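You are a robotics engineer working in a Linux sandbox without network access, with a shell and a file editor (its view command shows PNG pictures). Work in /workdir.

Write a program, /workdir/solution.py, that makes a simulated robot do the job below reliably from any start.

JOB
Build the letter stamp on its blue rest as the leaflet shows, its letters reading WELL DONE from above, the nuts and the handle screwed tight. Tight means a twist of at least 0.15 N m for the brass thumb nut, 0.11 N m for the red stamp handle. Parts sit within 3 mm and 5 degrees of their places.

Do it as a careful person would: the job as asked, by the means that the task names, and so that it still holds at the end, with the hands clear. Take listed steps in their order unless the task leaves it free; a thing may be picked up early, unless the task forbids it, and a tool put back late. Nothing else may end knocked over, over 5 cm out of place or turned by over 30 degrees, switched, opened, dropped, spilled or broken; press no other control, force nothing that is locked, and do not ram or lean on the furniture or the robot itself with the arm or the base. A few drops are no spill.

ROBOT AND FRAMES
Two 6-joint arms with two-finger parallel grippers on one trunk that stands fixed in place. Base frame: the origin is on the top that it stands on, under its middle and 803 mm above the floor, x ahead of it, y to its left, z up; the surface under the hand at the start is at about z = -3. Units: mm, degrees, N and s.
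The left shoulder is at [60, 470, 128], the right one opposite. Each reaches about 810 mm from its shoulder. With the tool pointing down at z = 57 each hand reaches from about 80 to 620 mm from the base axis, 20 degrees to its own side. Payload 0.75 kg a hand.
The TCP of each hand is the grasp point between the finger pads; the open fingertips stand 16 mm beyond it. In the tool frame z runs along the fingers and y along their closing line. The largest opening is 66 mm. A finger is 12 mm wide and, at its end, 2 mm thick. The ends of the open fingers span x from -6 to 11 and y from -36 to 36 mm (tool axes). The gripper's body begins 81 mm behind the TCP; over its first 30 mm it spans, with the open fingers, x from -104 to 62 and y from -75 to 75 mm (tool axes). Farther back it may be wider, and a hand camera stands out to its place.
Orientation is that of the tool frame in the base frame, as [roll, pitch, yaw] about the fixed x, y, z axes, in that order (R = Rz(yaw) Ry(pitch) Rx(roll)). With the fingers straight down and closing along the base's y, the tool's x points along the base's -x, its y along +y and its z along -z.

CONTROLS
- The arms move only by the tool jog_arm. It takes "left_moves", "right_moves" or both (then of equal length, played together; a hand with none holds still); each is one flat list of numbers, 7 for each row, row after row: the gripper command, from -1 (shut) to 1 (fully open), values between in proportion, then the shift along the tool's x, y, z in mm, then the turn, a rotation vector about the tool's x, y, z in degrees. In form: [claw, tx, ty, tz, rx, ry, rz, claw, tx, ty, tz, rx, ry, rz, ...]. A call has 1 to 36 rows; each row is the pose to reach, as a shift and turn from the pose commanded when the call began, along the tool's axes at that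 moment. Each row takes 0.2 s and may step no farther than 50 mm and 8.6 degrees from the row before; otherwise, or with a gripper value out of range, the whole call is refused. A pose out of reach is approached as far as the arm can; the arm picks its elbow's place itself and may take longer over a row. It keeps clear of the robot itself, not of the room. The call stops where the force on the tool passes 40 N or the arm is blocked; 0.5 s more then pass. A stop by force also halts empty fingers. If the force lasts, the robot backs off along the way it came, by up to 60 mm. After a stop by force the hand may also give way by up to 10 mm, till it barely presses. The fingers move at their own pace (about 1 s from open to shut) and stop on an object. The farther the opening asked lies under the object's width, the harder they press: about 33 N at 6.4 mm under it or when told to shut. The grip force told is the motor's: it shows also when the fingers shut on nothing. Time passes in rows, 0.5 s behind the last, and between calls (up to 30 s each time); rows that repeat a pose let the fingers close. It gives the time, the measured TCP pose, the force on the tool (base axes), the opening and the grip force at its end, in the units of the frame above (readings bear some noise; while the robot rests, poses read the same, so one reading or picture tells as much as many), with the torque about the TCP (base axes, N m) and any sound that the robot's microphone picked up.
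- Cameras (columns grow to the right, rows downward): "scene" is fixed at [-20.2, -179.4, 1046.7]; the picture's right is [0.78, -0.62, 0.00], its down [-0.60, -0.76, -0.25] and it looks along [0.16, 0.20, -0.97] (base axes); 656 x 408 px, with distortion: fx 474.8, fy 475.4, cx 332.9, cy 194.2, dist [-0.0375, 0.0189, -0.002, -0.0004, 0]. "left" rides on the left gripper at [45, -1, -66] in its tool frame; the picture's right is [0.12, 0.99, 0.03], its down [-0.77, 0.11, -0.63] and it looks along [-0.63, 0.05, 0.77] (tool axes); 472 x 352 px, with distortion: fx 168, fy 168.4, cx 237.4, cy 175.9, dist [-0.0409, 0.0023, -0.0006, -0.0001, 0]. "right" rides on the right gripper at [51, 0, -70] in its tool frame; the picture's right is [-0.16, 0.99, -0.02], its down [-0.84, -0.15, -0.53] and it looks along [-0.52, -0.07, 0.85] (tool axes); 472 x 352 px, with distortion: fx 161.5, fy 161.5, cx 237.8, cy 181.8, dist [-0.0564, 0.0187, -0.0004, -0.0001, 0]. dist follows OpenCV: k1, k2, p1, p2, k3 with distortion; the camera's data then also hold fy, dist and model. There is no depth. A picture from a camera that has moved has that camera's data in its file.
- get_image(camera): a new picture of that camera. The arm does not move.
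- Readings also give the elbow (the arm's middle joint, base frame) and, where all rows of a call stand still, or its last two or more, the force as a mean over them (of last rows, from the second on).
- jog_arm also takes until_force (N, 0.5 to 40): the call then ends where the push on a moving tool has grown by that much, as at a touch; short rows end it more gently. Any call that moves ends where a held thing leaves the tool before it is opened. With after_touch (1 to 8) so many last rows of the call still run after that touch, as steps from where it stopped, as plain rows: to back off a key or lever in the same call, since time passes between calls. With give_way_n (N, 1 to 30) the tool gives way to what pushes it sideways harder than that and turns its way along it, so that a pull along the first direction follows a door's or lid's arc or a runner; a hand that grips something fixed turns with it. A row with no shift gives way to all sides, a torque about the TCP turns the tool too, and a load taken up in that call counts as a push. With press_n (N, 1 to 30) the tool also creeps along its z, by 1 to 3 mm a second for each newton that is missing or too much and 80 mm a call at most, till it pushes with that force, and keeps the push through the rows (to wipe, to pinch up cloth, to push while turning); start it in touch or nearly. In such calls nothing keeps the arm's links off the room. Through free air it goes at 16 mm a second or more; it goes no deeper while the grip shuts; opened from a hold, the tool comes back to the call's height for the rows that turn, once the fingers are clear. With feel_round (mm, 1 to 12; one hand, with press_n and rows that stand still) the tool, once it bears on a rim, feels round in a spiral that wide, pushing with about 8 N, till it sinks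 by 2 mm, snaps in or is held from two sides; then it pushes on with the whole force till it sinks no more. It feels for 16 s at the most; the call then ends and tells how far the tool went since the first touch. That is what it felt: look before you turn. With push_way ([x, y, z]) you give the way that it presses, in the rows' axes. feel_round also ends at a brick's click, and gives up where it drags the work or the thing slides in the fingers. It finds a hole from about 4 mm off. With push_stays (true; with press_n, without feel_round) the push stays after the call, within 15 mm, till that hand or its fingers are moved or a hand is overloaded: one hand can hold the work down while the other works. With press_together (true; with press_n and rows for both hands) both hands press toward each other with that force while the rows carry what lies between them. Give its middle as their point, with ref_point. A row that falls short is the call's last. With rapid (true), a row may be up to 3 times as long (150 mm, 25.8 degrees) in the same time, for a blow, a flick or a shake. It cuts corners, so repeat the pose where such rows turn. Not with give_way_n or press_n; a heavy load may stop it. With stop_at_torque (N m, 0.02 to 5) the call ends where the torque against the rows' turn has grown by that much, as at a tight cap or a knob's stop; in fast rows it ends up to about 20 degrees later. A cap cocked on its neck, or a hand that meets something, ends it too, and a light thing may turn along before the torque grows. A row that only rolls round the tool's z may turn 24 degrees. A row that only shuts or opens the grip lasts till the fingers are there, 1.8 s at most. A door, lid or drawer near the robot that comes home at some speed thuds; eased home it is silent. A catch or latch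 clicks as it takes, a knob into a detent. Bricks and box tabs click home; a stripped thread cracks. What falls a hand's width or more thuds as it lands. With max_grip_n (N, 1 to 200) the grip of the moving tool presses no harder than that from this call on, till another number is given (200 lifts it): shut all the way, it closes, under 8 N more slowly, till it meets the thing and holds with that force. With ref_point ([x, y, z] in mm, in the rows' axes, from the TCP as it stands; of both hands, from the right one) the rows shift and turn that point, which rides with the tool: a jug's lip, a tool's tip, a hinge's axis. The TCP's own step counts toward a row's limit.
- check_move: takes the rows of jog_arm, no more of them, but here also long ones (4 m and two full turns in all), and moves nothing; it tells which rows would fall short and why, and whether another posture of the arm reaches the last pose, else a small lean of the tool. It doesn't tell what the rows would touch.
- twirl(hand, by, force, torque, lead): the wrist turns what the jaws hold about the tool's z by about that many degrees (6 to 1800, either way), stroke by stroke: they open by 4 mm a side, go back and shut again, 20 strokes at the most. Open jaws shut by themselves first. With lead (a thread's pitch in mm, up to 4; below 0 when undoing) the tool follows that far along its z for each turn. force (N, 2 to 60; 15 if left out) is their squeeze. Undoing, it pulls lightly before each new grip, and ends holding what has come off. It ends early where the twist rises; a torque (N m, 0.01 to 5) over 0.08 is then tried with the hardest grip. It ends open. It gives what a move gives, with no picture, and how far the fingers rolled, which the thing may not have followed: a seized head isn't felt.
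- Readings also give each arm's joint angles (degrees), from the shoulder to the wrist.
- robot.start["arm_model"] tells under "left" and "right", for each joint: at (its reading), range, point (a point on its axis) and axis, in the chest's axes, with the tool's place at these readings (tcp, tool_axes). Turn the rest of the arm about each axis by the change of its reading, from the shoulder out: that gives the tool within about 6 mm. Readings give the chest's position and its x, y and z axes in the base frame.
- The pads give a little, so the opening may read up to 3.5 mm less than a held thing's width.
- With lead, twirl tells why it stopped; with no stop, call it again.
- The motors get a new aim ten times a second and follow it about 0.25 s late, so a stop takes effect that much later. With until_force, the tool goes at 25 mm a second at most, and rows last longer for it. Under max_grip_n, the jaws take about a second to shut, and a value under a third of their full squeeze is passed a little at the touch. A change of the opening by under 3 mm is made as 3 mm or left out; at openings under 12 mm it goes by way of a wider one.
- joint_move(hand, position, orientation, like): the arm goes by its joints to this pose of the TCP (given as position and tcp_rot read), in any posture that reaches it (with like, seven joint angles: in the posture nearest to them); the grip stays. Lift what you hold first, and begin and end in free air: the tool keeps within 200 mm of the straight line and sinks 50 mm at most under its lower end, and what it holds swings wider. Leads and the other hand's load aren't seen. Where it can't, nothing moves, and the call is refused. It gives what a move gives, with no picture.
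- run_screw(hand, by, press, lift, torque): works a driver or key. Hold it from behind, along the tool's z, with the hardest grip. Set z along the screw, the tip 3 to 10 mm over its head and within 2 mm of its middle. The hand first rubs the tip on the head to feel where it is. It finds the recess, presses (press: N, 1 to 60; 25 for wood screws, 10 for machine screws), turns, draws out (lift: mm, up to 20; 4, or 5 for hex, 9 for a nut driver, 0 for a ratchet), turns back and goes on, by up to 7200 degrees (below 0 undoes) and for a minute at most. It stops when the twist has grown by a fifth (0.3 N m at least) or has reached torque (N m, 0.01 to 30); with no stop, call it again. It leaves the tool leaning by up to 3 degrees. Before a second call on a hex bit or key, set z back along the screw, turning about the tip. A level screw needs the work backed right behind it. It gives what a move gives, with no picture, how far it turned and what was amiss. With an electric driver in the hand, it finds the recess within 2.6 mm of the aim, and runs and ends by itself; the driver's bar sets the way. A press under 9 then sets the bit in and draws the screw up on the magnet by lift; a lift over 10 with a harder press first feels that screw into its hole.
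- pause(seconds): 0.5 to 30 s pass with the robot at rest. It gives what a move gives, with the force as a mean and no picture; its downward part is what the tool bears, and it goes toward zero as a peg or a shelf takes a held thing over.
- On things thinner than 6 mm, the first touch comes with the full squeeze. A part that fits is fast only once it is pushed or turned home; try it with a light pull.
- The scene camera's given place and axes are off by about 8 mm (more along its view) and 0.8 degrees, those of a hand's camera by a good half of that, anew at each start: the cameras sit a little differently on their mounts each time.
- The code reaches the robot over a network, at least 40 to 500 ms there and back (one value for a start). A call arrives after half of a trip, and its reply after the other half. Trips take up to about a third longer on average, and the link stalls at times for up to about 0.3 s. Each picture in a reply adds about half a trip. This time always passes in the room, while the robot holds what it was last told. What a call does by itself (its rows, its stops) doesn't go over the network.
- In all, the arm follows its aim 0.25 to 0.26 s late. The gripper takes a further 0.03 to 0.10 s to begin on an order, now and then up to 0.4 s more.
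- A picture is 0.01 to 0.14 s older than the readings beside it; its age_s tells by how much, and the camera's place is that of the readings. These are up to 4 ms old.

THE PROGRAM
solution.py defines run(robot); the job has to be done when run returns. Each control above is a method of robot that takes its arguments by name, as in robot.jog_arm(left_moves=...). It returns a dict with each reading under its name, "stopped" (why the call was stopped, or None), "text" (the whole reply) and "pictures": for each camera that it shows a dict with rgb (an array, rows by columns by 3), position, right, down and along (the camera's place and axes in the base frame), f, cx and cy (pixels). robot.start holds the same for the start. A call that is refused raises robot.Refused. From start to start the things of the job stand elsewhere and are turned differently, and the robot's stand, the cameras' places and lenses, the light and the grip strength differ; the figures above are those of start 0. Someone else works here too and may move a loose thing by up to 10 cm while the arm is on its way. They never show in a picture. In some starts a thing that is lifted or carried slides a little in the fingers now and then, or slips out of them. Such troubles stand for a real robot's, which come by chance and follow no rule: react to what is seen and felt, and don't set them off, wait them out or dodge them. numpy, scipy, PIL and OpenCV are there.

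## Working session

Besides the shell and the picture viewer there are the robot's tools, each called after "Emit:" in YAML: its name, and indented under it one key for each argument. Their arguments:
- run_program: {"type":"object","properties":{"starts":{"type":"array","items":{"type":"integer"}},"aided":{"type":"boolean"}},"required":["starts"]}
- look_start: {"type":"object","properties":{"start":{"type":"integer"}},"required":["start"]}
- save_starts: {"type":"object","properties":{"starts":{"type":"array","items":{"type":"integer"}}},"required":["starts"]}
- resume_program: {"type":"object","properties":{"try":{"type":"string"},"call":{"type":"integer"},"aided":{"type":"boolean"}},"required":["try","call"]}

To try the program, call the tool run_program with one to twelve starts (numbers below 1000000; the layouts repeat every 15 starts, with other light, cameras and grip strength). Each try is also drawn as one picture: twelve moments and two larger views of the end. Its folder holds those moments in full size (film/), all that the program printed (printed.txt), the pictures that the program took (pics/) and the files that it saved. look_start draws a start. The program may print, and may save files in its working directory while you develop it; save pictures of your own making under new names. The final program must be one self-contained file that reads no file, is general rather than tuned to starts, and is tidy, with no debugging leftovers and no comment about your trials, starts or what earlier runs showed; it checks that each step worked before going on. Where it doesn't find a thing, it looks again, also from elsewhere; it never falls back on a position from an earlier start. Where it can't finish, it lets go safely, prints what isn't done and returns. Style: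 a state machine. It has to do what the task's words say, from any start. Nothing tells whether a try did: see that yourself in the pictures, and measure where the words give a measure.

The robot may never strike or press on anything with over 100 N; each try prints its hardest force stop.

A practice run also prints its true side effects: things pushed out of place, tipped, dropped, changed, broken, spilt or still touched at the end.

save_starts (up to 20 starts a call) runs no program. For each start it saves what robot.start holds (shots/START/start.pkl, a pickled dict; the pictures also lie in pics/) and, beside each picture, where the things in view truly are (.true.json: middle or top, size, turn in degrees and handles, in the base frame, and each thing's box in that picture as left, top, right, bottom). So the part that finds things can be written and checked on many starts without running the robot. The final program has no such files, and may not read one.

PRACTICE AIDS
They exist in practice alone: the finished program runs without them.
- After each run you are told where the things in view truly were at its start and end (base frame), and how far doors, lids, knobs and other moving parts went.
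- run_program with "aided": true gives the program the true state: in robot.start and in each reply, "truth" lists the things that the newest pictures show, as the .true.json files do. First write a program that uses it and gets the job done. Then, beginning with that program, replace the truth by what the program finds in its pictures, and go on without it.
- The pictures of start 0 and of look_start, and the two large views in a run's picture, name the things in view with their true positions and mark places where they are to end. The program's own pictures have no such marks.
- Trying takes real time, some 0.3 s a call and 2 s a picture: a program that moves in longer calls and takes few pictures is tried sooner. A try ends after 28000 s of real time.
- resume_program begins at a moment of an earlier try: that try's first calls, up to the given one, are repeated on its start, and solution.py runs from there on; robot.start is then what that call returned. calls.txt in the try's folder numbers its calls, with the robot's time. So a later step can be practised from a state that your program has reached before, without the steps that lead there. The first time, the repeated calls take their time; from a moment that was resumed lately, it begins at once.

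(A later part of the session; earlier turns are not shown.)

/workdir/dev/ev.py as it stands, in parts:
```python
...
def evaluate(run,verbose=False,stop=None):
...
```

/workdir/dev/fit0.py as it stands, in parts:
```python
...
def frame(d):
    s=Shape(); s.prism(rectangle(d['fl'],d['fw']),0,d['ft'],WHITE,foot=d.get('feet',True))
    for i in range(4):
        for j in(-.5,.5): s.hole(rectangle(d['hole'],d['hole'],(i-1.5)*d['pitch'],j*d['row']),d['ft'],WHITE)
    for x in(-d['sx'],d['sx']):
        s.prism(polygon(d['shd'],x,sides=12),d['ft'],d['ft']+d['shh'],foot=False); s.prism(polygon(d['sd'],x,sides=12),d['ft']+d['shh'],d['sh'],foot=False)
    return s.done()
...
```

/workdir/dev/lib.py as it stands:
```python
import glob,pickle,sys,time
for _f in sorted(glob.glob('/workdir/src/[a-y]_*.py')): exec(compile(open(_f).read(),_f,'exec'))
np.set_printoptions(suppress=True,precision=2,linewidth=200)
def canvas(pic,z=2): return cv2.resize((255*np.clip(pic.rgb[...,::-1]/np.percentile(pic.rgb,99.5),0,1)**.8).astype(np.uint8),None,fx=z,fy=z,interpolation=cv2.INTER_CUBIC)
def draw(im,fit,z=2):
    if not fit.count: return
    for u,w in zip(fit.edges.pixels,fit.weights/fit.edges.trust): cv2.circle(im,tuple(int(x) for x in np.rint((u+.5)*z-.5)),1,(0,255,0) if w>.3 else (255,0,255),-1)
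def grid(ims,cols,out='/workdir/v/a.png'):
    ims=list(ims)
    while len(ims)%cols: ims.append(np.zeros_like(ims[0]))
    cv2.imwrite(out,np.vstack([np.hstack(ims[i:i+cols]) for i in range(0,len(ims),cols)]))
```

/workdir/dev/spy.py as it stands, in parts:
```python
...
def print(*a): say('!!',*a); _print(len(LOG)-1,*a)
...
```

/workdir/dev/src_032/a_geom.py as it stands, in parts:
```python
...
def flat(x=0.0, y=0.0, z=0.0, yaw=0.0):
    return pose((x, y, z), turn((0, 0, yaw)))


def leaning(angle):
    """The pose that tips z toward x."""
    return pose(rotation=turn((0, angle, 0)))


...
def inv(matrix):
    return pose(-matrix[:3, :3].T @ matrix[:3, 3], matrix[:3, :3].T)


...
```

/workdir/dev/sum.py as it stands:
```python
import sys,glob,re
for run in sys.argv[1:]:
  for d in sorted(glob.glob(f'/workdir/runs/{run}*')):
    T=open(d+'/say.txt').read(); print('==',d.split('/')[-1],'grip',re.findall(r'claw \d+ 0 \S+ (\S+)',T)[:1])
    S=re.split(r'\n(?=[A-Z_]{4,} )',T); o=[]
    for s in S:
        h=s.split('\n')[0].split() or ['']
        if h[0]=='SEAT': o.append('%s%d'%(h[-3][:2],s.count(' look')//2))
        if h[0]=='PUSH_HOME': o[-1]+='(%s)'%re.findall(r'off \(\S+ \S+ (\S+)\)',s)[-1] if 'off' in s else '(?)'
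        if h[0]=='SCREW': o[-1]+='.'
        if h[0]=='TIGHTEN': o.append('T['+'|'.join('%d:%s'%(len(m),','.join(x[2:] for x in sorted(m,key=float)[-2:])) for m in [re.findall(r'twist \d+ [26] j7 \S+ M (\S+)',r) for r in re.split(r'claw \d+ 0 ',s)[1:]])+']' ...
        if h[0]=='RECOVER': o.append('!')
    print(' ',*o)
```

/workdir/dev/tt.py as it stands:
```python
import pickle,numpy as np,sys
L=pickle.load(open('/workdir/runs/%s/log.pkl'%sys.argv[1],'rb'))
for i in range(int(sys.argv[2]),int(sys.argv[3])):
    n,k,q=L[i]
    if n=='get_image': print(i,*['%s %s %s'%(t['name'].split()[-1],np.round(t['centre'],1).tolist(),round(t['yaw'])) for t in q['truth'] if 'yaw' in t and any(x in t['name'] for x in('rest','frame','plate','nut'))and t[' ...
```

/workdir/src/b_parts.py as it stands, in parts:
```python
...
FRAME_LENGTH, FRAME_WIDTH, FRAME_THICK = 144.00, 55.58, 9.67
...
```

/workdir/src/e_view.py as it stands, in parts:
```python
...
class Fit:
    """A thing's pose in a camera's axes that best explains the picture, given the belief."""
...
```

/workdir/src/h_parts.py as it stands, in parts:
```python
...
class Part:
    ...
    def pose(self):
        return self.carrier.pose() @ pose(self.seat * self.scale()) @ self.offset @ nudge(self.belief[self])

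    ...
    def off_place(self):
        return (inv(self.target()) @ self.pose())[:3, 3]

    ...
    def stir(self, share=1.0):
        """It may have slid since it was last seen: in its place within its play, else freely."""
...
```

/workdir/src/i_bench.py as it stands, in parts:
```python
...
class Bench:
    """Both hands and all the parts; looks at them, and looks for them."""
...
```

```bash
cd /workdir; grep -n "GRASP plate" runs/035_start49/say.txt; sed -n '/GRASP plate/,$p' runs/035_start49/say.txt | cut -c1-190 | head -110
```

```text
390:GRASP plate t=666 s=0.981
GRASP plate t=666 s=0.981
  go 292 l (278 310 136) err (-1.7 0.4 0.6) 0.2 F (2 -2 -1) j7 33
  grip yaw 180 lean 0 cramped 0
  go 293 r (177 -228 50) err (-0.9 0.6 0.5) 0.6 F (0 0 3) j7 -26
 look 294 pl:148/0.86/1.4
  go 295 r (179 -228 24) err (1.7 0.7 0.7) 0.4 F (0 1 2) j7 -25
 look 296 pl:136/0.82/1.4
  claw 297 0 52.1 32.9
CARRY plate t=687 s=0.981
  go 298 r (180 -229 48) err (0.9 -0.4 -0.4) 0.1 F (0 -0 -2) j7 -26
  go 299 r (237 7 94) err (1.1 -0.1 0.3) 0.3 F (0 0 1) j7 -5
 look 300 pl:123/0.81/1.5 re:70/0.51/2.4 re:71/0.53/1.7 fr:88/0.70/3.5m0.2 fr:114/0.57/2.2m0.1 hand (-0.3 0.0 -15.5) 0.2
  go 301 r (140 29 79) err (1.5 0.1 -0.2) 0.0 F (1 -5 -0) j7 6
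SEAT plate t=699 s=0.982
  go 302 r (139 28 67) err (0.9 -0.6 0.9) 0.2 F (1 0 2) j7 6
 look 303 pl:123/0.81/1.6 re:38/0.97/1.0 hand (-0.3 0.1 -15.4) 0.2 off (0.6 0.7 24.0)
  go 304 r (139 28 60) err (-0.1 -1.5 -1.9) 0.1 F (0 1 0) j7 6
  go 305 r (139 28 61) err (0.1 -0.7 -0.4) 0.1 F (-1 -6 -1) j7 6
  go 306 r (139 29 61) err (0.3 -0.2 -0.1) 0.1 F (-1 -5 -1) j7 6
  go 307 r (139 29 56) err (0.2 -0.2 0.9) 0.2 F (1 1 2) j7 6
 look 308 pl:123/0.82/1.4 re:37/0.94/1.0 hand (-0.2 0.1 -15.3) 0.0 off (0.4 0.2 12.7)
PUSH_HOME plate t=709 s=0.982
  go 309 r (139 30 43) err (0.7 0.7 2.1) 0.2 F (-1 1 5) j7 6
 look 310 pl:120/0.82/2.1 re:52/0.76/0.8 fr:14/0.77/0.3 hand (0.0 0.1 -15.2) 0.2 off (-0.8 0.4 0.9)
RELEASE plate t=712 s=0.982
  claw 311 66 65.9 0.1
  go 312 r (139 27 86) err (0.0 -0.7 -0.3) 0.2 F (-0 2 -3) j7 6
 look 313 re:169/0.67/4.7 re:169/0.68/4.5 st:149/0.81/1.2 pl:153/0.84/1.0m0.6 pl:153/0.85/0.4m0.6 off (-0.1 0.0 -0.1) fz (-0.1 0.0 -0.1)
SNAP 313
GRASP nut t=717 s=0.982
  grip yaw 105 lean 0 cramped 0
  go 314 r (29 -311 45) err (0.8 1.4 0.1) 0.2 F (0 0 2) j7 -6
 look 315 nu:52/0.89/0.9
  go 316 r (27 -314 19) err (-1.2 -1.0 0.1) 0.2 F (-1 0 2) j7 -6
 look 317 nu:55/0.84/0.8
  claw 318 0 21.3 32.7
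CARRY nut t=732 s=0.982
  is_fast False
  go 319 r (27 -315 45) err (-0.5 -1.0 0.4) 0.3 F (-0 -0 -2) j7 -6
  go 321 r (150 82 106) err (-0.4 0.4 6.8) 0.6 F (2 8 1) j7 -159
 look 322 nu:47/0.85/1.0 re:175/0.79/4.1 re:180/0.79/1.5 st:76/0.77/2.0 pl:73/0.81/3.0m0.5 hand (-2.6 0.0 -20.1) 0.0 off (0.4 -0.5 49.6) fz (-0.1 -0.0 -0.1)
SEAT nut t=747 s=0.984
  go 323 r (152 77 67) err (0.3 -1.4 -3.4) 0.3 F (1 2 1) j7 -157
 look 324 nu:46/0.89/0.9 re:124/0.77/1.8 st:66/0.84/2.3 pl:74/0.83/2.1m0.2 hand (-2.6 0.0 -20.1) 0.0 off (5.0 4.4 11.2) fz (-0.1 -0.1 -0.1)
  go 325 r (152 79 68) err (0.2 -0.3 0.5) 0.2 F (-1 -8 -0) j7 -157
  go 326 r (153 79 65) err (0.5 0.1 5.4) 0.3 F (-0 -2 7) j7 -157
 look 327 nu:46/0.89/0.9 re:124/0.76/1.2 st:78/0.88/2.4 pl:67/0.88/1.3 hand (-2.6 0.0 -20.0) 0.1 off (3.3 3.2 9.2) fz (-0.1 -0.1 -0.1)
  twist 329 325 j7 167.6 M 0.02 lag 0.7 w 21.1 F (2 9 -1) (0.4 -3.4 27.3)
 look 330 nu:46/0.78/3.1 re:207/0.78/1.3 st:153/0.67/3.3 pl:120/0.78/2.7 hand (-2.6 0.1 -19.4) 0.1 off (-1.4 0.7 7.5) fz (0.0 -0.1 -0.1)
  go 331 r (152 83 69) err (0.1 0.5 1.6) 0.2 F (-0 -2 -4) j7 168
 look 332 nu:47/0.76/2.0 re:218/0.68/1.4 st:88/0.62/3.5 st:124/0.63/2.6 pl:94/0.56/1.6m0.3 hand (-2.6 0.1 -19.3) 0.1 off (2.1 -3.4 18.9) fz (-2.6 -2.2 -3.4)
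  is_fast False
  go 333 r (151 83 68) err (-0.5 0.1 2.9) 0.2 F (0 -2 5) j7 168
  twist 336 -324 j7 -156.5 M 0.00 lag -0.2 w 20.8 F (-1 -4 -2) (-3.0 -2.8 40.3)
  go 337 r (154 88 64) err (0.0 1.6 0.2) 0.2 F (-2 -9 -1) j7 -155
 look 338 nu:53/0.85/0.8 re:175/0.71/1.1 st:115/0.60/7.8 st:124/0.81/1.8 pl:89/0.86/1.4 hand (-2.6 0.1 -19.3) 0.1 off (-4.8 3.7 8.4) fz (0.1 0.0 0.0)
  go 339 r (149 83 65) err (0.4 0.3 -1.8) 0.4 F (2 12 1) j7 -156
  go 340 r (150 84 63) err (0.7 0.9 3.8) 0.5 F (2 11 1) j7 -156
 look 341 nu:47/0.54/5.7m0.4 nu:50/0.82/4.0 re:113/0.77/1.7 st:101/0.77/2.6 pl:88/0.81/2.0 hand (-2.0 0.1 -17.6) 1.1 off (-1.9 0.6 8.9) fz (0.3 0.0 0.0)
  go 342 r (149 83 69) err (1.0 0.1 0.3) 0.1 F (-1 -7 -3) j7 -156
 look 343 nu:48/0.87/4.6 nu:48/0.83/3.3 re:116/0.80/2.6 st:103/0.60/6.6 st:80/0.56/2.9 pl:62/0.69/3.1 hand (-1.5 -0.0 -18.1) 1.4 off (2.0 2.6 14.1) fz (0.3 -0.1 -0.0)
  go 344 r (148 84 67) err (1.8 -1.8 1.4) 0.3 F (0 -9 -1) j7 -156
  go 345 r (149 85 65) err (2.5 -1.0 0.0) 0.4 F (0 -8 -1) j7 -156
  go 346 r (149 85 65) err (2.6 -1.0 0.2) 0.3 F (-0 -8 -1) j7 -156
  go 347 r (150 85 62) err (3.7 -0.6 4.2) 0.4 F (1 2 12) j7 -156
 look 348 nu:48/0.89/1.7 re:142/0.79/1.4 st:111/0.77/2.2 pl:88/0.86/1.1 hand (-1.4 -0.1 -18.4) 1.9 off (-1.6 0.3 7.6) fz (0.3 -0.1 -0.0)
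  twist 350 324 j7 167.5 M 0.04 lag 0.7 w 20.8 F (0 -1 -2) (1.1 0.4 25.1)
 look 351 nu:48/0.82/1.3 re:161/0.79/0.8 st:153/0.66/1.5 pl:118/0.82/1.2 hand (-1.4 -0.2 -18.3) 2.0 off (-1.5 0.5 7.0) fz (0.2 -0.1 -0.0)
  go 352 r (151 86 69) err (0.4 0.7 3.3) 0.3 F (-1 -2 -4) j7 167
 look 353 nu:48/0.82/0.8 re:167/0.69/2.1 st:78/0.50/4.4 st:154/0.43/3.1 pl:96/0.50/2.8m0.3 hand (-1.4 -0.2 -18.3) 2.1 off (2.8 -1.3 22.9) fz (-1.2 -0.1 -7.5)
  is_fast False
  go 354 r (151 85 62) err (0.1 -0.9 0.2) 0.3 F (-0 1 1) j7 167
  twist 357 -324 j7 -156.1 M -0.01 lag -0.2 w 20.8 F (-1 -0 -0) (-1.6 -1.0 36.3)
!! nut: a place is out of the right hand's reach
RECOVER nut t=821 s=0.984
CARRY nut t=821 s=0.984
  is_fast False
  go 358 r (150 87 89) err (0.5 1.2 0.1) 0.2 F (-1 -8 -2) j7 -156
!! nut: a place is out of the right hand's reach
RECOVER nut t=824 s=0.984
SET_DOWN nut t=824 s=0.984
  is_fast False
  go 360 r (235 -135 36) err (-2.3 -0.5 1.1) 0.2 F (-0 0 2) j7 -26
  go 361 r (238 -134 11) err (-0.2 0.5 1.1) 0.1 F (-2 -3 8) j7 -27
  claw 362 30 29.7 0.0
  go 363 r (237 -134 59) err (-0.2 -0.0 -1.6) 0.2 F (0 -0 -3) j7 -26
SNAP 363
FIND nut
  go 365 r (247 -148 129) err (-0.2 -1.2 -0.5) 0.4 F (2 2 -0) j7 112
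 look 366
Traceback (most recent call last):
  File "solution.py", line 1876, in run
    try: begin(Spy(robot))
         ~~~~~^^^^^^^^^^^^
  File "solution.py", line 1873, in begin
    else: J[0]=Job(spy); J[0].run(J[0].get_bearings)
                         ~~~~~~~~^^^^^^^^^^^^^^^^^^^
  File "solution.py", line 1392, in run
    state = state()
  File "solution.py", line 1828, in new
    r=old(s,*a,**k)
  File "solution.py", line 1447, in choose
    self.find(self.part)
    ~~~~~~~~~^^^^^^^^^^^
  File "solution.py", line 1828, in new
    r=old(s,*a,**k)
  File "solution.py", line 1272, in find
    untried = sorted(untried + self.guesses(part, spot, 130, self.floor_at(spot, part))[:3], key=by_score)
                                                             ~~~~~~~~~~~~~^^^^^^^^^^^^
  File "solution.py", line 1302, in floor_at
```

```bash
cd /workdir; cat dev/xe.py; cat dev/spy.py; cat dev/build.py; cat dev/ev.py
```

```text
_ot=Part.off_thread; _touch=Job.touch; _first=set()
def off_thread(p):
    if sys._getframe(1).f_code.co_name=='thread_takes': return 9
    if p not in _first: _first.add(p); return 0
    return _ot(p)
Part.off_thread=off_thread
Job.touch=lambda j,a:_touch(j,np.array([3.5,3.]) if j.part in(j.nuts[0],j.handle) and j.part not in _first else a)
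import pickle,traceback,time as _time
np.set_printoptions(suppress=True,precision=1,linewidth=200)
WALL=[0,0];LOG=[];TXT=[''];J=[None];TRUTH=[[]]
def say(*a): TXT.append(' '.join(str(x) for x in a))
def add(*a): TXT[-1]+=' '+' '.join(str(x) for x in a)
def fm(v,p=1): return '('+' '.join('%.*f'%(p,x) for x in v)+')'
class Spy:
    def __init__(s,robot): s.r=robot; s.start=robot.start; s.Refused=robot.Refused; LOG.append(('start',{},robot.start))
    def __getattr__(s,n):
        def f(**k):
            t=_time.time(); r=getattr(s.r,n)(**k); q=dict(r); WALL[n=='get_image']+=_time.time()-t
            if n!='get_image': q.pop('pictures',0)
            else:
                q['pictures']={c:dict(p,rgb=cv2.imencode('.png',np.asarray(p['rgb'],np.uint8))[1]) for c,p in r['pictures'].items()}; TRUTH[0]=r.get('truth',[])
            LOG.append((n,k,q))
            x={a[:30]:str(r[a])[:80] for a in r if not a.startswith(('stopped in','stops so','left_','right_','chest','clock','text','pictures','truth')) and 'joints allow' not in a and r[a]}
            if x: say('   #',len(LOG)-1,x)
            return r
        return f
def wrapm(cls,name,after=None,before=None):
    old=getattr(cls,name)
    def new(s,*a,**k):
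        if before: before(s,*a,**k)
        r=old(s,*a,**k)
        if after: after(s,r,*a,**k)
        return r
    new.__name__=name; setattr(cls,name,new)
FITS=[]
def _fit(f,r,view,thing):
    if f.count and (thing.name!='fingers' or f.support<.6 or f.surprise>3): add('%s:%d/%.2f/%.1f'%(thing.name[-1] if 'letter' in thing.name else thing.name[:2],f.count,f.support,f.surprise)+('m%.1f'%f.marks if f.marks<.6 else ''))
    if f.count: FITS.append((len(LOG)-1,thing.name,np.float16(f.edges.pixels),np.float16(f.weights/f.edges.trust)))
wrapm(Fit,'__init__',_fit)
def _look(j,r,*p):
    o=j.part
    if r: add('MISSING',[x.name for x in r])
    if o.carrier is j.hand: add('hand',fm(six_of(inv(j.hand.pose()@DOWN)@o.pose())[:3]),'%.1f'%tilt_of(inv(j.hand.pose()@DOWN)@o.pose()))
    if o.known and o.base and o.base.known and norm(o.off_place())<60: add('off',fm(o.off_place()))
    if j.stack in p: add('fz',fm(j.belief[j.frame][2:5]))
wrapm(Bench,'look',_look,lambda j,*p:say(' look',len(LOG)))
wrapm(Hand,'move',lambda h,r,*g,**k:say('  go',len(LOG)-1,h.side[0],fm(h.pose()[:3,3],0),'err',fm(h.pose()[:3,3]-g[-1][:3,3]),'%.1f'%norm(turn_of(inv(g[-1])@h.pose())),'F',fm(h.reply[h.side+'_ft_force'],0),'j7 %.0f'%h.angles[5]))
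for _n in('twist','swing'): wrapm(Hand,_n,lambda h,r,by,*a,**k:say('  twist',len(LOG)-1,'%.0f'%by,'j7 %.1f'%h.angles[5],'M %.2f lag %.1f'%(h.torque(),six_of(inv(h.read)@h.aim)[5]),'w',h.opening,'F',fm(h.reply[h.side+'_ft_force'],0),fm(h.pose()[:3,3]-J[0].part.target()[:3,3])))
wrapm(Hand,'open_to',lambda h,r,w,**k:say('  claw',len(LOG)-1,'%.0f'%w,h.opening,h.reply[h.side+'_grasp_force']))
wrapm(Bench,'guesses',lambda j,r,p,*a,**k:add('| guess',*['%.2f@%d,%d'%(g[0],*g[1][:2,3]) for g in r[:3]]))
wrapm(Bench,'find',lambda j,r,p:say('FOUND',p.name,fm(p.pose()[:3,3]),'%.0f'%yaw_of(p.pose()),'tilt %.0f'%tilt_of(p.pose())),lambda j,p:say('FIND',p.name))
for _n in('get_bearings','grasp','carry','seat','screw','tighten','push_home','make_room','centre','check_letters','check_stamp','release','recover','finish','give_up','set_down'):
    if hasattr(Job,_n): wrapm(Job,_n,None,lambda j,_n=_n:say(_n.upper(),j.part.name,'t=%.0f'%(j.hand or j.hands['left']).reply['clock'],'s=%.3f'%j.part.scale()))
wrapm(Job,'is_fast',lambda j,r:j.part.torque and say('  is_fast',r))
_print=print
def print(*a): say('!!',*a); _print(len(LOG)-1,*a)
RESUME=None; FIRST='choose'
class Pk(pickle.Pickler):
    def persistent_id(s,o):
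        if isinstance(o,Spy): return 'robot'
        if isinstance(o,View): return 'none'
        if isinstance(o,type) and o.__module__==Job.__module__: return o.__name__
def _snap(j):
    if SNAP: Pk(open(SNAP+'/state%d.pkl'%(len(LOG)-1),'wb')).dump(j); say('SNAP',len(LOG)-1)
SNAP='.'; wrapm(Job,'choose',None,_snap)
def begin(spy):
    if RESUME:
        class Un(pickle.Unpickler):
            def persistent_load(s,n): return spy if n=='robot' else None if n=='none' else globals()[n]
        J[0]=Un(open(RESUME,'rb')).load(); LOG.extend([('skip',{},{})]*int(RESUME.split('state')[-1][:-4]))
        fresh=Rest(Belief())
        for b in J[0].blocks: b.shape=block_shape(b.letter)
        for p in J[0].parts:
            for k,v in fresh.__dict__.items(): p.__dict__.setdefault(k,v)
        J[0].run(getattr(J[0],FIRST))
    else: J[0]=Job(spy); J[0].run(J[0].get_bearings)
def run(robot):
    t0=_time.time()
    try: begin(Spy(robot))
    except BaseException: say(traceback.format_exc()); _print(traceback.format_exc()[-500:])
    finally:
        _print('calls',len(LOG),'pics',sum(x[0]=='get_image' for x in LOG),fm(WALL,0),'real %.0f cpu %.0f'%(_time.time()-t0,_time.process_time()))
        pickle.dump(LOG,open('log.pkl','wb')); pickle.dump(EV,open('trace.pkl','wb')); pickle.dump(FITS,open('fits.pkl','wb')); open('say.txt','w').write('\n'.join(TXT)+'\n')
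wrapm(Job,'choose_grip',lambda j,g:say('  grip yaw %.0f lean %.0f cramped %.0f'%(yaw_of(g@DOWN),tilt_of(g@DOWN),j.hand.cramped(j.hand.angles_for(j.part.pose()@g)))))

EV=[]; _depth=[0]
def _idx(p):
    j=J[0]; return p.side if isinstance(p,Hand) else 'table' if p is j.table else j.parts.index(j.plate if p is j.stack else p)
def _hook(cls,name,ev,quiet=False):
    old=getattr(cls,name)
    def new(s,*a,**k):
        if not _depth[0] and J[0]: EV.append(ev(s,*a,**k))
        _depth[0]+=quiet
        try: return old(s,*a,**k)
        finally: _depth[0]-=quiet
    new.__name__=name; setattr(cls,name,new)
import sys
_hook(Arm,'take',lambda h,r:('take',h.side,len(LOG)-1))
_hook(Bench,'look',lambda j,*p:('look',j.hand.side,len(LOG),[_idx(x) for x in p],_idx(j.part),[x.carrier is not None for x in j.parts],sys._getframe(2).f_code.co_name+'<'+sys._getframe(3).f_code.co_name),True)
_hook(Part,'put',lambda p,c,seat,off,sp:('put',_idx(p),_idx(c),seat,off,sp))
_hook(Part,'put_in_place',lambda p:('place',_idx(p),p.rise),True)
_hook(Job,'jostle',lambda j,*a:('jostle',_idx(j.part),*a),True)
_hook(Fit,'accept',lambda f:('found',_idx(f.thing),f.placed))
import sys,glob
s=''.join(open(f).read() for f in sorted(glob.glob('/workdir/src/[a-z]_*.py')))
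for f in sys.argv[1:]:
    if ':' in f: s+='\nRESUME=%r\n'%glob.glob('/workdir/runs/%s*/state%s.pkl'%tuple(f.split(':')))[0]
    else: s+='\n\n'+open('/workdir/dev/'+f+'.py').read()
open('/workdir/solution.py','w').write(s); compile(s,'s','exec'); print(len(s.splitlines()),'lines')
# ev.py [-v] runs... : runs the recorded events through the present estimator
exec(open('/workdir/dev/rec.py').read())
import collections,os
exec(os.environ.get('X',''))
def truth_pose(part,T):
    c=part.pose()[:2,3]; ts=where(part.name,T)
    if not ts: return None
    t=min(ts,key=lambda t:norm(t['centre'][:2]-c))
    if norm(t['centre'][:2]-c)>25: return None
    return t
def evaluate(run,verbose=False,stop=None):
    d=sorted(glob.glob(f'/workdir/runs/{run}*'))[0]; L=pickle.load(open(d+'/log.pkl','rb')); EV=pickle.load(open(d+'/trace.pkl','rb'))
    class R:
        start=L[0][2]
        def get_image(s,camera): p=L[R.i][2]['pictures'][camera]; return {'pictures':{camera:dict(p,rgb=cv2.imdecode(p['rgb'],1))}}
    j=Job(R()); F=[]; old=Fit.__init__; S=collections.defaultdict(list); FITS=[]; out=[]; last={}
    def init(f,*a): old(f,*a); F.append(f)
    Fit.__init__=init
    for n,e in enumerate(EV):
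        if e[0]=='take': j.hands[e[1]].take(L[e[2]][2]); j.hands[e[1]].reply=L[e[2]][2]
        elif e[0]=='put':
            p=j.parts[e[1]]; c=j.table if e[2]=='table' else j.hands[e[2]] if isinstance(e[2],str) else j.parts[e[2]]; off=e[4]
            if isinstance(c,Hand): off=pose((inv(c.pose())@p.pose())[:3,3]*(1,0,1),off[:3,:3])
            p.put(c,e[3],off,e[5]); last[p]=e
        elif e[0]=='place': p=j.parts[e[1]]; p.rise=e[2]; p.put_in_place()
        elif e[0]=='jostle': j.part=j.parts[e[1]]; j.jostle(*e[2:])
        elif e[0]=='found':
            p=j.parts[e[1]]; fit=Fit(j.view,p)
            if not fit.count: continue
            if not p.large: fit.floor[6]=4
            if tilt_of(p.pose())<1: j.belief.loosen(p,(30,30,0,0,0,10))
            fit.accept()
        elif e[0]=='look':
            if e[2]>=len(L) or L[e[2]][0]!='get_image' or (stop and e[2]>stop): break
            for p,k in zip(j.parts,e[5]):
                if not k: p.carrier=None
            j.hand=j.hands[e[1]]; R.i=e[2]; p=j.part=j.parts[e[4]]; F.clear(); ps=[j.parts[k] for k in e[3]]
            if 0 in e[3] and len(ps)>1: ps=list(dict.fromkeys(ps[:e[3].index(0)]+j.stamp()+[x for x in ps if x is p or not(j.plate.placed and x in(j.frame,j.plate))]))
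            miss=j.look(*ps); T=[t for t in L[e[2]][2].get('truth',[]) if 'yaw' in t]
            s='%d %s '%(e[2],e[6][:12])+' '.join('%s:%d/%.2f/%.1f'%(f.thing.name[-1] if 'letter' in f.thing.name else f.thing.name[:2],f.count,f.support,f.surprise) for f in F if f.count and f.thing.name!='fingers')
            for f in {f.thing:f for f in F[::-1] if f.count}.values(): S[f.thing.name[:2]].append((f.support,f.surprise,f.thing in miss))
            for f in F:
                if f.count: FITS.append((e[2],f.thing.name+str(id(f.thing)),np.float16(f.edges.pixels),np.float16(f.weights/f.edges.trust)))
            if miss: s+=' MISSING '+','.join(m.name for m in miss)
            if p.base and p.known and p.base.known and norm(p.off_place())<60 and p in ps:
                s+=' off %s'%p.off_place().round(1); a,b=truth_pose(p,T),truth_pose(p.base,T)
                if a and b:
                    B=flat(*b['centre'][:2],0,b['yaw']+180*(abs(wrap(b['yaw']-yaw_of(p.base.pose())))>90))
                    true=apply(inv(B),a['centre'])[:2]-np.array(p.home[:2])*p.scale(); s+=' true %s'%true.round(1)
                    if not p.placed or p.large: S['e_'+p.name[:2]].append((norm(true-p.off_place()[:2]),))
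            if j.frame.placed and j.rest in ps:
                a,b=truth_pose(j.frame,T),truth_pose(j.rest,T)
                if a and b: x=norm(np.subtract(a['centre'],b['centre'])[:2]-(j.frame.pose()-j.rest.pose())[:2,3]); S['e_onrest'].append((x,)); s+=' fr %.1f'%x
            out.append(s+' s=%.3f'%p.scale())
    Fit.__init__=old; open(d+'/ev.txt','w').write('\n'.join(out)+'\n'); pickle.dump(FITS,open(d+'/evfits.pkl','wb'))
    print(run[-2:],*['%s %.2f/%.1f/%d'%(k,*np.mean(S[k],0)[:2],np.sum(S[k],0)[2]) for k in('re','fr','st','pl','le','nu','ha') if S[k]],'|',*['%s %.1f/%.1f'%(k[2:],np.mean(S[k]),np.max(S[k])) for k in sorted(S) if k[0]=='e'],'s=%.3f'%j.rest.scale())
    return j
if __name__=='__main__':
    for a in sys.argv[1:]: evaluate(a.split(':')[0],stop=int(a.split(':')[1]) if ':' in a else None)
```

```bash
cd /workdir; export OMP_NUM_THREADS=1; grep -B3 "is_fast" runs/035_start44/say.txt | cut -c1-190 | grep -v "^--" | grep -v "CARRY\|claw" | head -60; python dev/sum.py 035 | cut -c1-220
```

```text
 look 348 nu:69/0.76/2.9
  is_fast False
  go 362 r (134 26 72) err (-0.0 -0.2 0.4) 0.1 F (0 4 -4) j7 168
 look 363 nu:59/0.66/3.3 re:156/0.64/0.7 st:155/0.69/2.7 pl:119/0.77/1.5 hand (-2.6 -0.1 -18.7) 2.7 off (-1.4 -0.6 7.7) fz (3.6 -0.9 2.9)
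  go 364 r (134 26 68) err (-0.1 -0.2 0.2) 0.2 F (0 1 2) j7 168
  is_fast True
 look 459 nu:62/0.74/1.0
  is_fast False
  go 475 r (137 -91 66) err (0.4 -0.6 -2.0) 0.3 F (1 1 -4) j7 168
 look 476 nu:53/0.72/2.2 re:49/0.62/1.4 re:49/0.63/0.6 st:35/0.93/1.3 pl:36/0.93/0.7 hand (-2.8 -0.1 -19.4) 0.1 off (-0.9 0.3 3.4) fz (1.0 -0.1 -2.4)
  go 477 r (137 -92 64) err (0.3 -0.7 0.3) 0.2 F (1 4 1) j7 168
  is_fast True
 look 638 ha:70/0.61/3.4 ha:70/0.62/1.5
  is_fast False
 look 651 ha:59/0.57/1.3 ha:59/0.56/0.6 re:66/0.82/1.5 st:62/0.83/2.9 nu:11/0.86/2.2 nu:68/0.76/1.4 pl:62/0.82/2.4 hand (-3.5 -0.2 -40.5) 0.3 off (2.1 3.1 6.6) fz (-0.0 0.3 -0.2)
  go 652 r (138 -38 90) err (-0.5 0.0 0.3) 0.1 F (-1 0 -3) j7 168
 look 653 ha:59/0.58/1.0 ha:54/0.59/1.3 re:70/0.82/1.5 st:62/0.85/1.1 nu:11/0.87/3.0 nu:65/0.75/1.9 pl:62/0.85/1.0 hand (-3.5 -0.2 -40.5) 0.3 off (3.1 2.8 10.6) fz (0.1 0.5 -1.4)
  is_fast False
  go 665 r (134 -36 84) err (0.0 0.0 -1.3) 0.2 F (-0 -1 -4) j7 168
 look 666 ha:58/0.57/1.1 ha:58/0.57/0.6 re:63/0.83/2.3 st:59/0.75/1.2 nu:16/0.89/2.2 nu:68/0.72/2.2 pl:59/0.75/1.1 hand (-3.5 -0.3 -40.6) 0.3 off (0.6 -0.1 1.5) fz (2.7 0.7 -1.1)
  go 667 r (134 -36 81) err (0.2 -0.4 0.0) 0.2 F (1 1 6) j7 168
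  is_fast True
== 035_start44 grip ['26.8']
  fr1(-0.0) W1(1.4) E1(1.0) L2(2.4) L1(2.8) D1(0.7) O1(0.2) N1(0.5) E1(0.2) pl1(1.1) nu2....... T[12:27,31] nu2..... T[12:11,11|12:13,18|12:17,17|12:21,22|12:20,22|6:25,29] T[7:27,29] ha4... T[3:24,26]
== 035_start49 grip ['32.3']
  fr1(-0.1) W1(1.3) E1(0.1) L1(1.9) L1(0.6) D1(0.0) O1(0.4) N1(0.4) E1(0.3) pl1(0.9) nu5 ! !
```

```bash
cd /workdir; export OMP_NUM_THREADS=1; cat dev/rec.py | head -30; python dev/tt.py 035_start49 322 366 | cut -c1-200; python dev/show.py 035_start49 2 2 330 332 351 353
```

```text
exec(open('/workdir/dev/lib.py').read())
def load_job(f):
    class Un(pickle.Unpickler):
        def persistent_load(s,n): return None if n in('robot','none') else globals()[n]
    j=Un(open(f,'rb')).load()
    for b in j.blocks: b.shape=block_shape(b.letter)
    return j
def records(pat,tags):
    for d in sorted(sum((glob.glob(f'/workdir/runs/{p}*') for p in pat.split(',')),[])):
        L=pickle.load(open(d+'/log.pkl','rb'))
        for i,tag,spot in pickle.load(open(d+'/rec.pkl','rb')):
            if any(tag.startswith(t) for t in tags):
                j=load_job(d+'/state%d.pkl'%i); n,k,r=L[i]; p=r['pictures'][k['camera']]
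                j.view=View(j.hand,dict(p,rgb=cv2.imdecode(p['rgb'],1)),j.parts)
                yield d[-2:],i,tag,np.array(spot,float),j,[t for t in r['truth'] if 'yaw' in t]
NAMES={'rest':'stamp rest','frame':'letter frame','plate':'back plate','nut':'thumb nut','handle':'stamp handle','letter W':'red letter','letter E':'yellow letter','letter L':'green letter','letter D':'blue letter','letter O':'orange letter','letter N':'purple letter'}
def where(name,T): return [t for t in T if NAMES[name] in t['name']]
def crop(j,p,h=40,z=3,fits=(),text=''):
    pic=j.view.picture; c=np.clip(np.int32(pic.project(apply(inv(j.view.camera()),p))),0,(471,351))
    a=np.pad(pic.rgb[...,::-1],((h,h),(h,h),(0,0)))[c[1]:c[1]+2*h,c[0]:c[0]+2*h]
    im=cv2.resize((255*np.clip(a/np.percentile(a,99),0,1)**.7).astype(np.uint8),None,fx=z,fy=z,interpolation=cv2.INTER_CUBIC)
    for f in fits:
        if f and f.count:
            for u,w in zip(f.edges.pixels-c+h,f.weights/f.edges.trust): cv2.circle(im,tuple(int(x) for x in np.rint((u+.5)*z-.5)),1,(0,255,0) if w>.3 else (255,0,255),-1)
    cv2.putText(im,text,(3,12),0,.42,(0,0,0),3); cv2.putText(im,text,(3,12),0,.42,(255,255,255),1); return im
322 rest [143.0, 28.0, 1.0] -103 frame [143.0, 28.0, 24.0] 77 plate [144.0, 28.0, 35.0] -103 nut [156.0, 83.0, 90.0] 127
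324 rest [143.0, 28.0, 1.0] -103 frame [143.0, 28.0, 24.0] 77 plate [144.0, 28.0, 35.0] -103 nut [160.0, 78.0, 51.0] 124
327 rest [143.0, 28.0, 1.0] -103 frame [143.0, 28.0, 24.0] 77 plate [144.0, 28.0, 35.0] -103 nut [159.0, 80.0, 49.0] 125
330 rest [143.0, 27.0, 1.0] -103 frame [143.0, 27.0, 25.0] 77 plate [143.0, 26.0, 35.0] -104 nut [157.0, 83.0, 48.0] 163
332 rest [143.0, 27.0, 1.0] -103 frame [144.0, 29.0, 28.0] 77 plate [143.0, 27.0, 39.0] -103 nut [157.0, 83.0, 53.0] 164
338 rest [143.0, 27.0, 1.0] -103 frame [143.0, 27.0, 24.0] 77 plate [143.0, 27.0, 35.0] -102 nut [160.0, 86.0, 49.0] 128
341 rest [143.0, 28.0, 1.0] -103 frame [142.0, 27.0, 25.0] 77 plate [141.0, 26.0, 35.0] -103 nut [155.0, 83.0, 48.0] 132
343 rest [143.0, 28.0, 1.0] -103 frame [142.0, 26.0, 28.0] 77 plate [141.0, 25.0, 39.0] -103 nut [155.0, 81.0, 54.0] 131
348 rest [143.0, 28.0, 1.0] -103 frame [143.0, 28.0, 24.0] 77 plate [142.0, 27.0, 35.0] -103 nut [156.0, 84.0, 48.0] 131
351 rest [143.0, 28.0, 1.0] -103 frame [143.0, 28.0, 25.0] 77 plate [142.0, 27.0, 35.0] -103 nut [156.0, 83.0, 47.0] 168
353 rest [143.0, 28.0, 1.0] -103 frame [143.0, 29.0, 32.0] 77 plate [142.0, 28.0, 42.0] -103 nut [156.0, 84.0, 54.0] 168
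```

View /workdir/v/a.png

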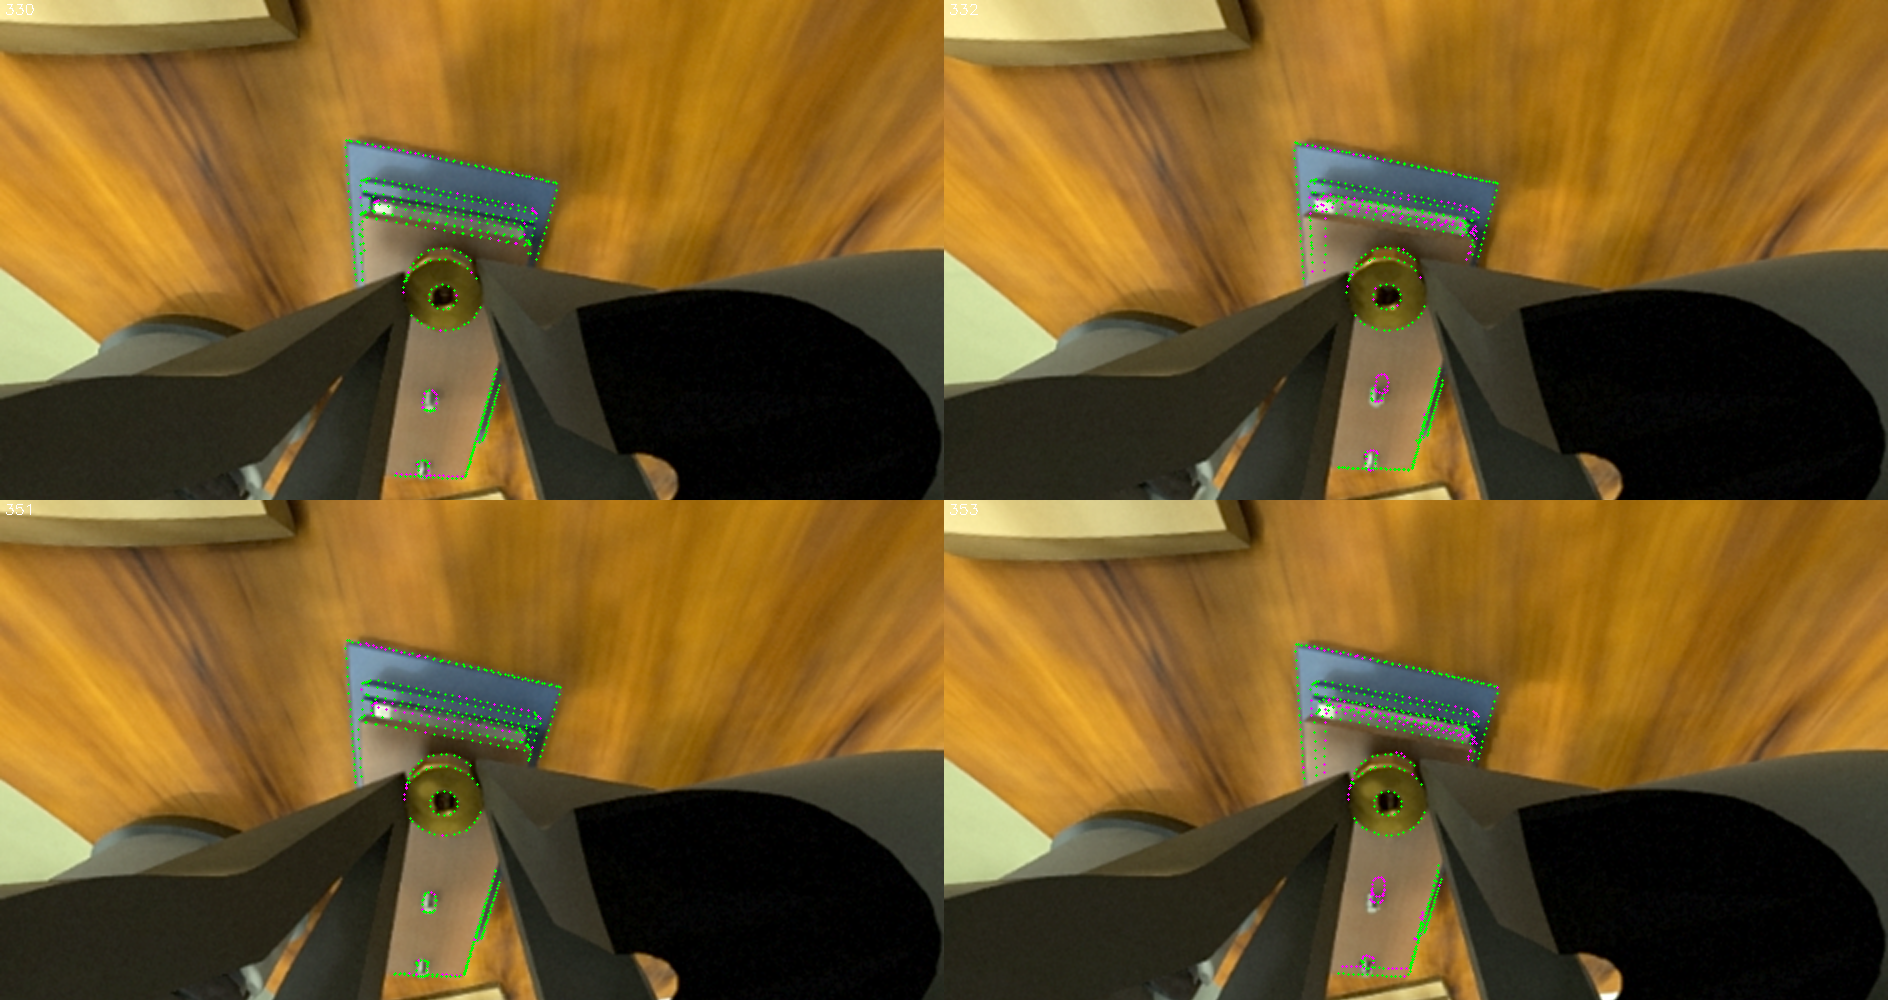

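```bash
cd /workdir; export OMP_NUM_THREADS=1; cat dev/thr.py; python dev/thr.py 2>&1 | cut -c1-170 | tail -70
```

```text
import re,glob,sys
for f in sorted(sum((glob.glob('/workdir/runs/%s*/say.txt'%p) for p in sys.argv[1:]),[])):
    out='';on=False
    for l in open(f):
        if re.match(r'SEAT (nut|handle)',l): on=True; out+='\n  '+l.split()[1]+' '+l.split()[-1]
        elif re.match(r'[A-Z!]',l): on=False
        elif on:
            m=re.search(r'off \((\S+) (\S+) (\S+)\)',l)
            if m and float(m[3])<10.5: out+=' %s(%.1f)'%(m[3],(float(m[1])**2+float(m[2])**2)**.5)
            if 'twist' in l: out+=' >' if float(l.split()[2])>0 else ' <'
    if out: print(f.split('/')[-2],'\n'.join(x[:200] for x in out.split('\n')))
```

```bash
cd /workdir; export OMP_NUM_THREADS=1; python dev/thr.py 02 03 2>&1 | cut -c1-150 | tail -70
```

```text
021_start14 
  nut s=0.981 8.2(4.6) 5.4(2.4) > 3.5(1.9)
022_start14 
  nut s=0.981 8.0(4.9) 4.7(1.2) > 3.6(1.8)
023_start14 
  nut s=0.981 8.3(4.7) 6.2(1.2) > 5.2(0.4)
  nut s=0.981 7.5(5.1) 4.1(3.8) > 1.9(3.7)
  handle s=0.981 7.5(5.2) 5.7(1.1) > 2.0(2.0)
024_start20 
  nut s=1.038 5.1(1.9) > 4.5(1.7)
  nut s=1.039 6.4(0.6) > 5.8(0.1)
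  handle s=1.040 3.3(1.8) > 0.8(0.5)
024_start21 
  nut s=0.972 6.6(0.8) > 3.2(3.1)
  nut s=0.972 5.3(1.1) > 3.7(1.1)
  handle s=0.972 3.6(0.4) > 1.4(0.2)
024_start22 
  nut s=0.962 4.2(0.3) > 3.6(0.6)
  nut s=0.962 3.3(1.7) > 1.4(2.1)
  handle s=0.963 3.6(0.5) > 1.8(0.4)
032_start29 
  nut s=0.982 8.3(1.0) 7.7(2.4) > 4.9(9.0)
  nut s=0.982 7.5(0.3) > 6.8(3.8) < 7.4(0.5) > 6.8(5.1) < 7.2(0.7) > 6.7(3.5) < 6.9(1.9)
032_start34 
  nut s=0.984 6.5(0.9) > 3.6(1.3)
  nut s=0.985 7.0(1.7) > 7.0(3.8)
  nut s=0.986
  nut s=0.986
032_start38 
  nut s=0.958 6.8(0.5) > 6.4(0.1) < 7.1(0.8) > 6.1(0.6)
  nut s=0.958 7.0(0.1) > 6.5(1.8) < 8.0(0.2) 8.0(0.7) 8.1(1.7) 8.1(1.8) 8.3(0.4) 8.5(1.8) 8.3(1.8) 8.3(1.5) 8.3(2.6) 8.4(0.8) 8.3(2.1)
  nut s=0.958 8.3(1.0) 8.2(1.4) 8.3(0.8) 8.5(2.1) 8.3(2.5) 8.4(0.3) 8.4(1.9) 8.6(1.1) 9.3(1.1) 8.5(3.9) 8.7(1.4) 8.0(1.0)
035_start44 
  nut s=0.979 8.8(5.1) > 10.1(0.8) 7.7(1.5)
  nut s=0.979 5.4(0.5) > 4.0(1.9) 3.4(0.9)
  handle s=0.980 6.6(3.4) > 6.6(3.7) < 2.5(0.4) > 1.6(0.4) 1.5(0.6)
035_start49 
  nut s=0.984 9.2(4.6) > 7.5(1.6) < 8.4(6.1) 8.9(2.0) 7.6(1.6) > 7.0(1.6) <
```

```bash
cd /workdir; export OMP_NUM_THREADS=1; cat > dev/pull.py <<'E'
import sys; sys.argv=sys.argv[:1]
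exec(open('/workdir/dev/ev.py').read())
_l=Bench.look; H={}
def look(j,*ps):
    i=j.robot.i; p=j.part
    if i in WANT:
        firm=j.belief.mean.copy(),j.belief.cov.copy()
        _l(j,p,j.rest); rise=p.off_place()[2]-H['z']; s='%d rise %.1f hand %.1f'%(i,rise,j.hand.read[2,3]-H['h'])
        hinge=flat(-np.sign(p.home[0] or 1)*FRAME_LENGTH/2)
        j.frame.stir(0.6)
        for n,j.frame.offset in (('level',flat(z=rise)),('hinge',hinge@leaning(np.degrees(rise/(hinge[0,3]-p.home[0])))@inv(hinge)),('none',pose())):
            f=Fit(j.view,j.stack); s+=' %s %d/%.2f/%.1f'%(n,f.count,f.support,f.surprise)
        print(s); j.belief.mean,j.belief.cov=firm
        return []
    r=_l(j,*ps)
    if p.torque and p.known and p.base.known: H['z']=p.off_place()[2]; H['h']=j.hand.read[2,3]
    return r
Bench.look=look
WANT=(363,476,653,666); evaluate('035_start44',stop=667)
WANT=(332,343,353); evaluate('035_start49',stop=354)
E
time python dev/pull.py
```

```text
363 rise 4.0 hand 4.3 level 156/0.62/5.4 hinge 155/0.69/3.3 none 138/0.59/5.4
476 rise 2.0 hand 1.9 level 35/0.92/2.5 hinge 36/0.92/1.9 none 35/0.93/3.5
653 rise 4.3 hand 4.3 level 60/0.82/3.9 hinge 60/0.72/2.8 none 61/0.83/2.3
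666 rise 2.6 hand 2.8 level 62/0.76/2.3 hinge 59/0.75/1.6 none 61/0.75/3.3
44 re 0.74/1.8/0 fr 0.82/1.9/0 st 0.72/2.5/0 pl 0.76/2.0/0 le 0.81/1.7/0 nu 0.80/1.6/0 ha 0.62/2.0/0 | fr 0.9/1.1 ha 0.8/1.5 le 1.1/2.2 nu 1.2/2.1 onrest 0.8/2.6 pl 0.6/0.8 s=0.980
332 rise 5.6 hand 5.6 level 153/0.52/6.1 hinge 155/0.64/2.7 none 124/0.63/3.0
343 rise 5.6 hand 5.8 level 66/0.68/3.4 hinge 133/0.57/3.0 none 102/0.58/5.2
353 rise 7.2 hand 7.3 level 153/0.60/1.7 hinge 153/0.65/4.2 none 153/0.64/7.9
49 re 0.67/2.1/0 fr 0.77/1.8/0 st 0.73/2.5/0 pl 0.83/1.8/0 le 0.68/1.6/0 nu 0.81/2.2/0 | fr 1.2/2.1 le 0.7/1.6 nu 1.4/3.1 onrest 0.9/3.1 pl 0.8/1.1 s=0.984
real	0m28.815s
user	0m28.238s
sys	0m0.296s
```

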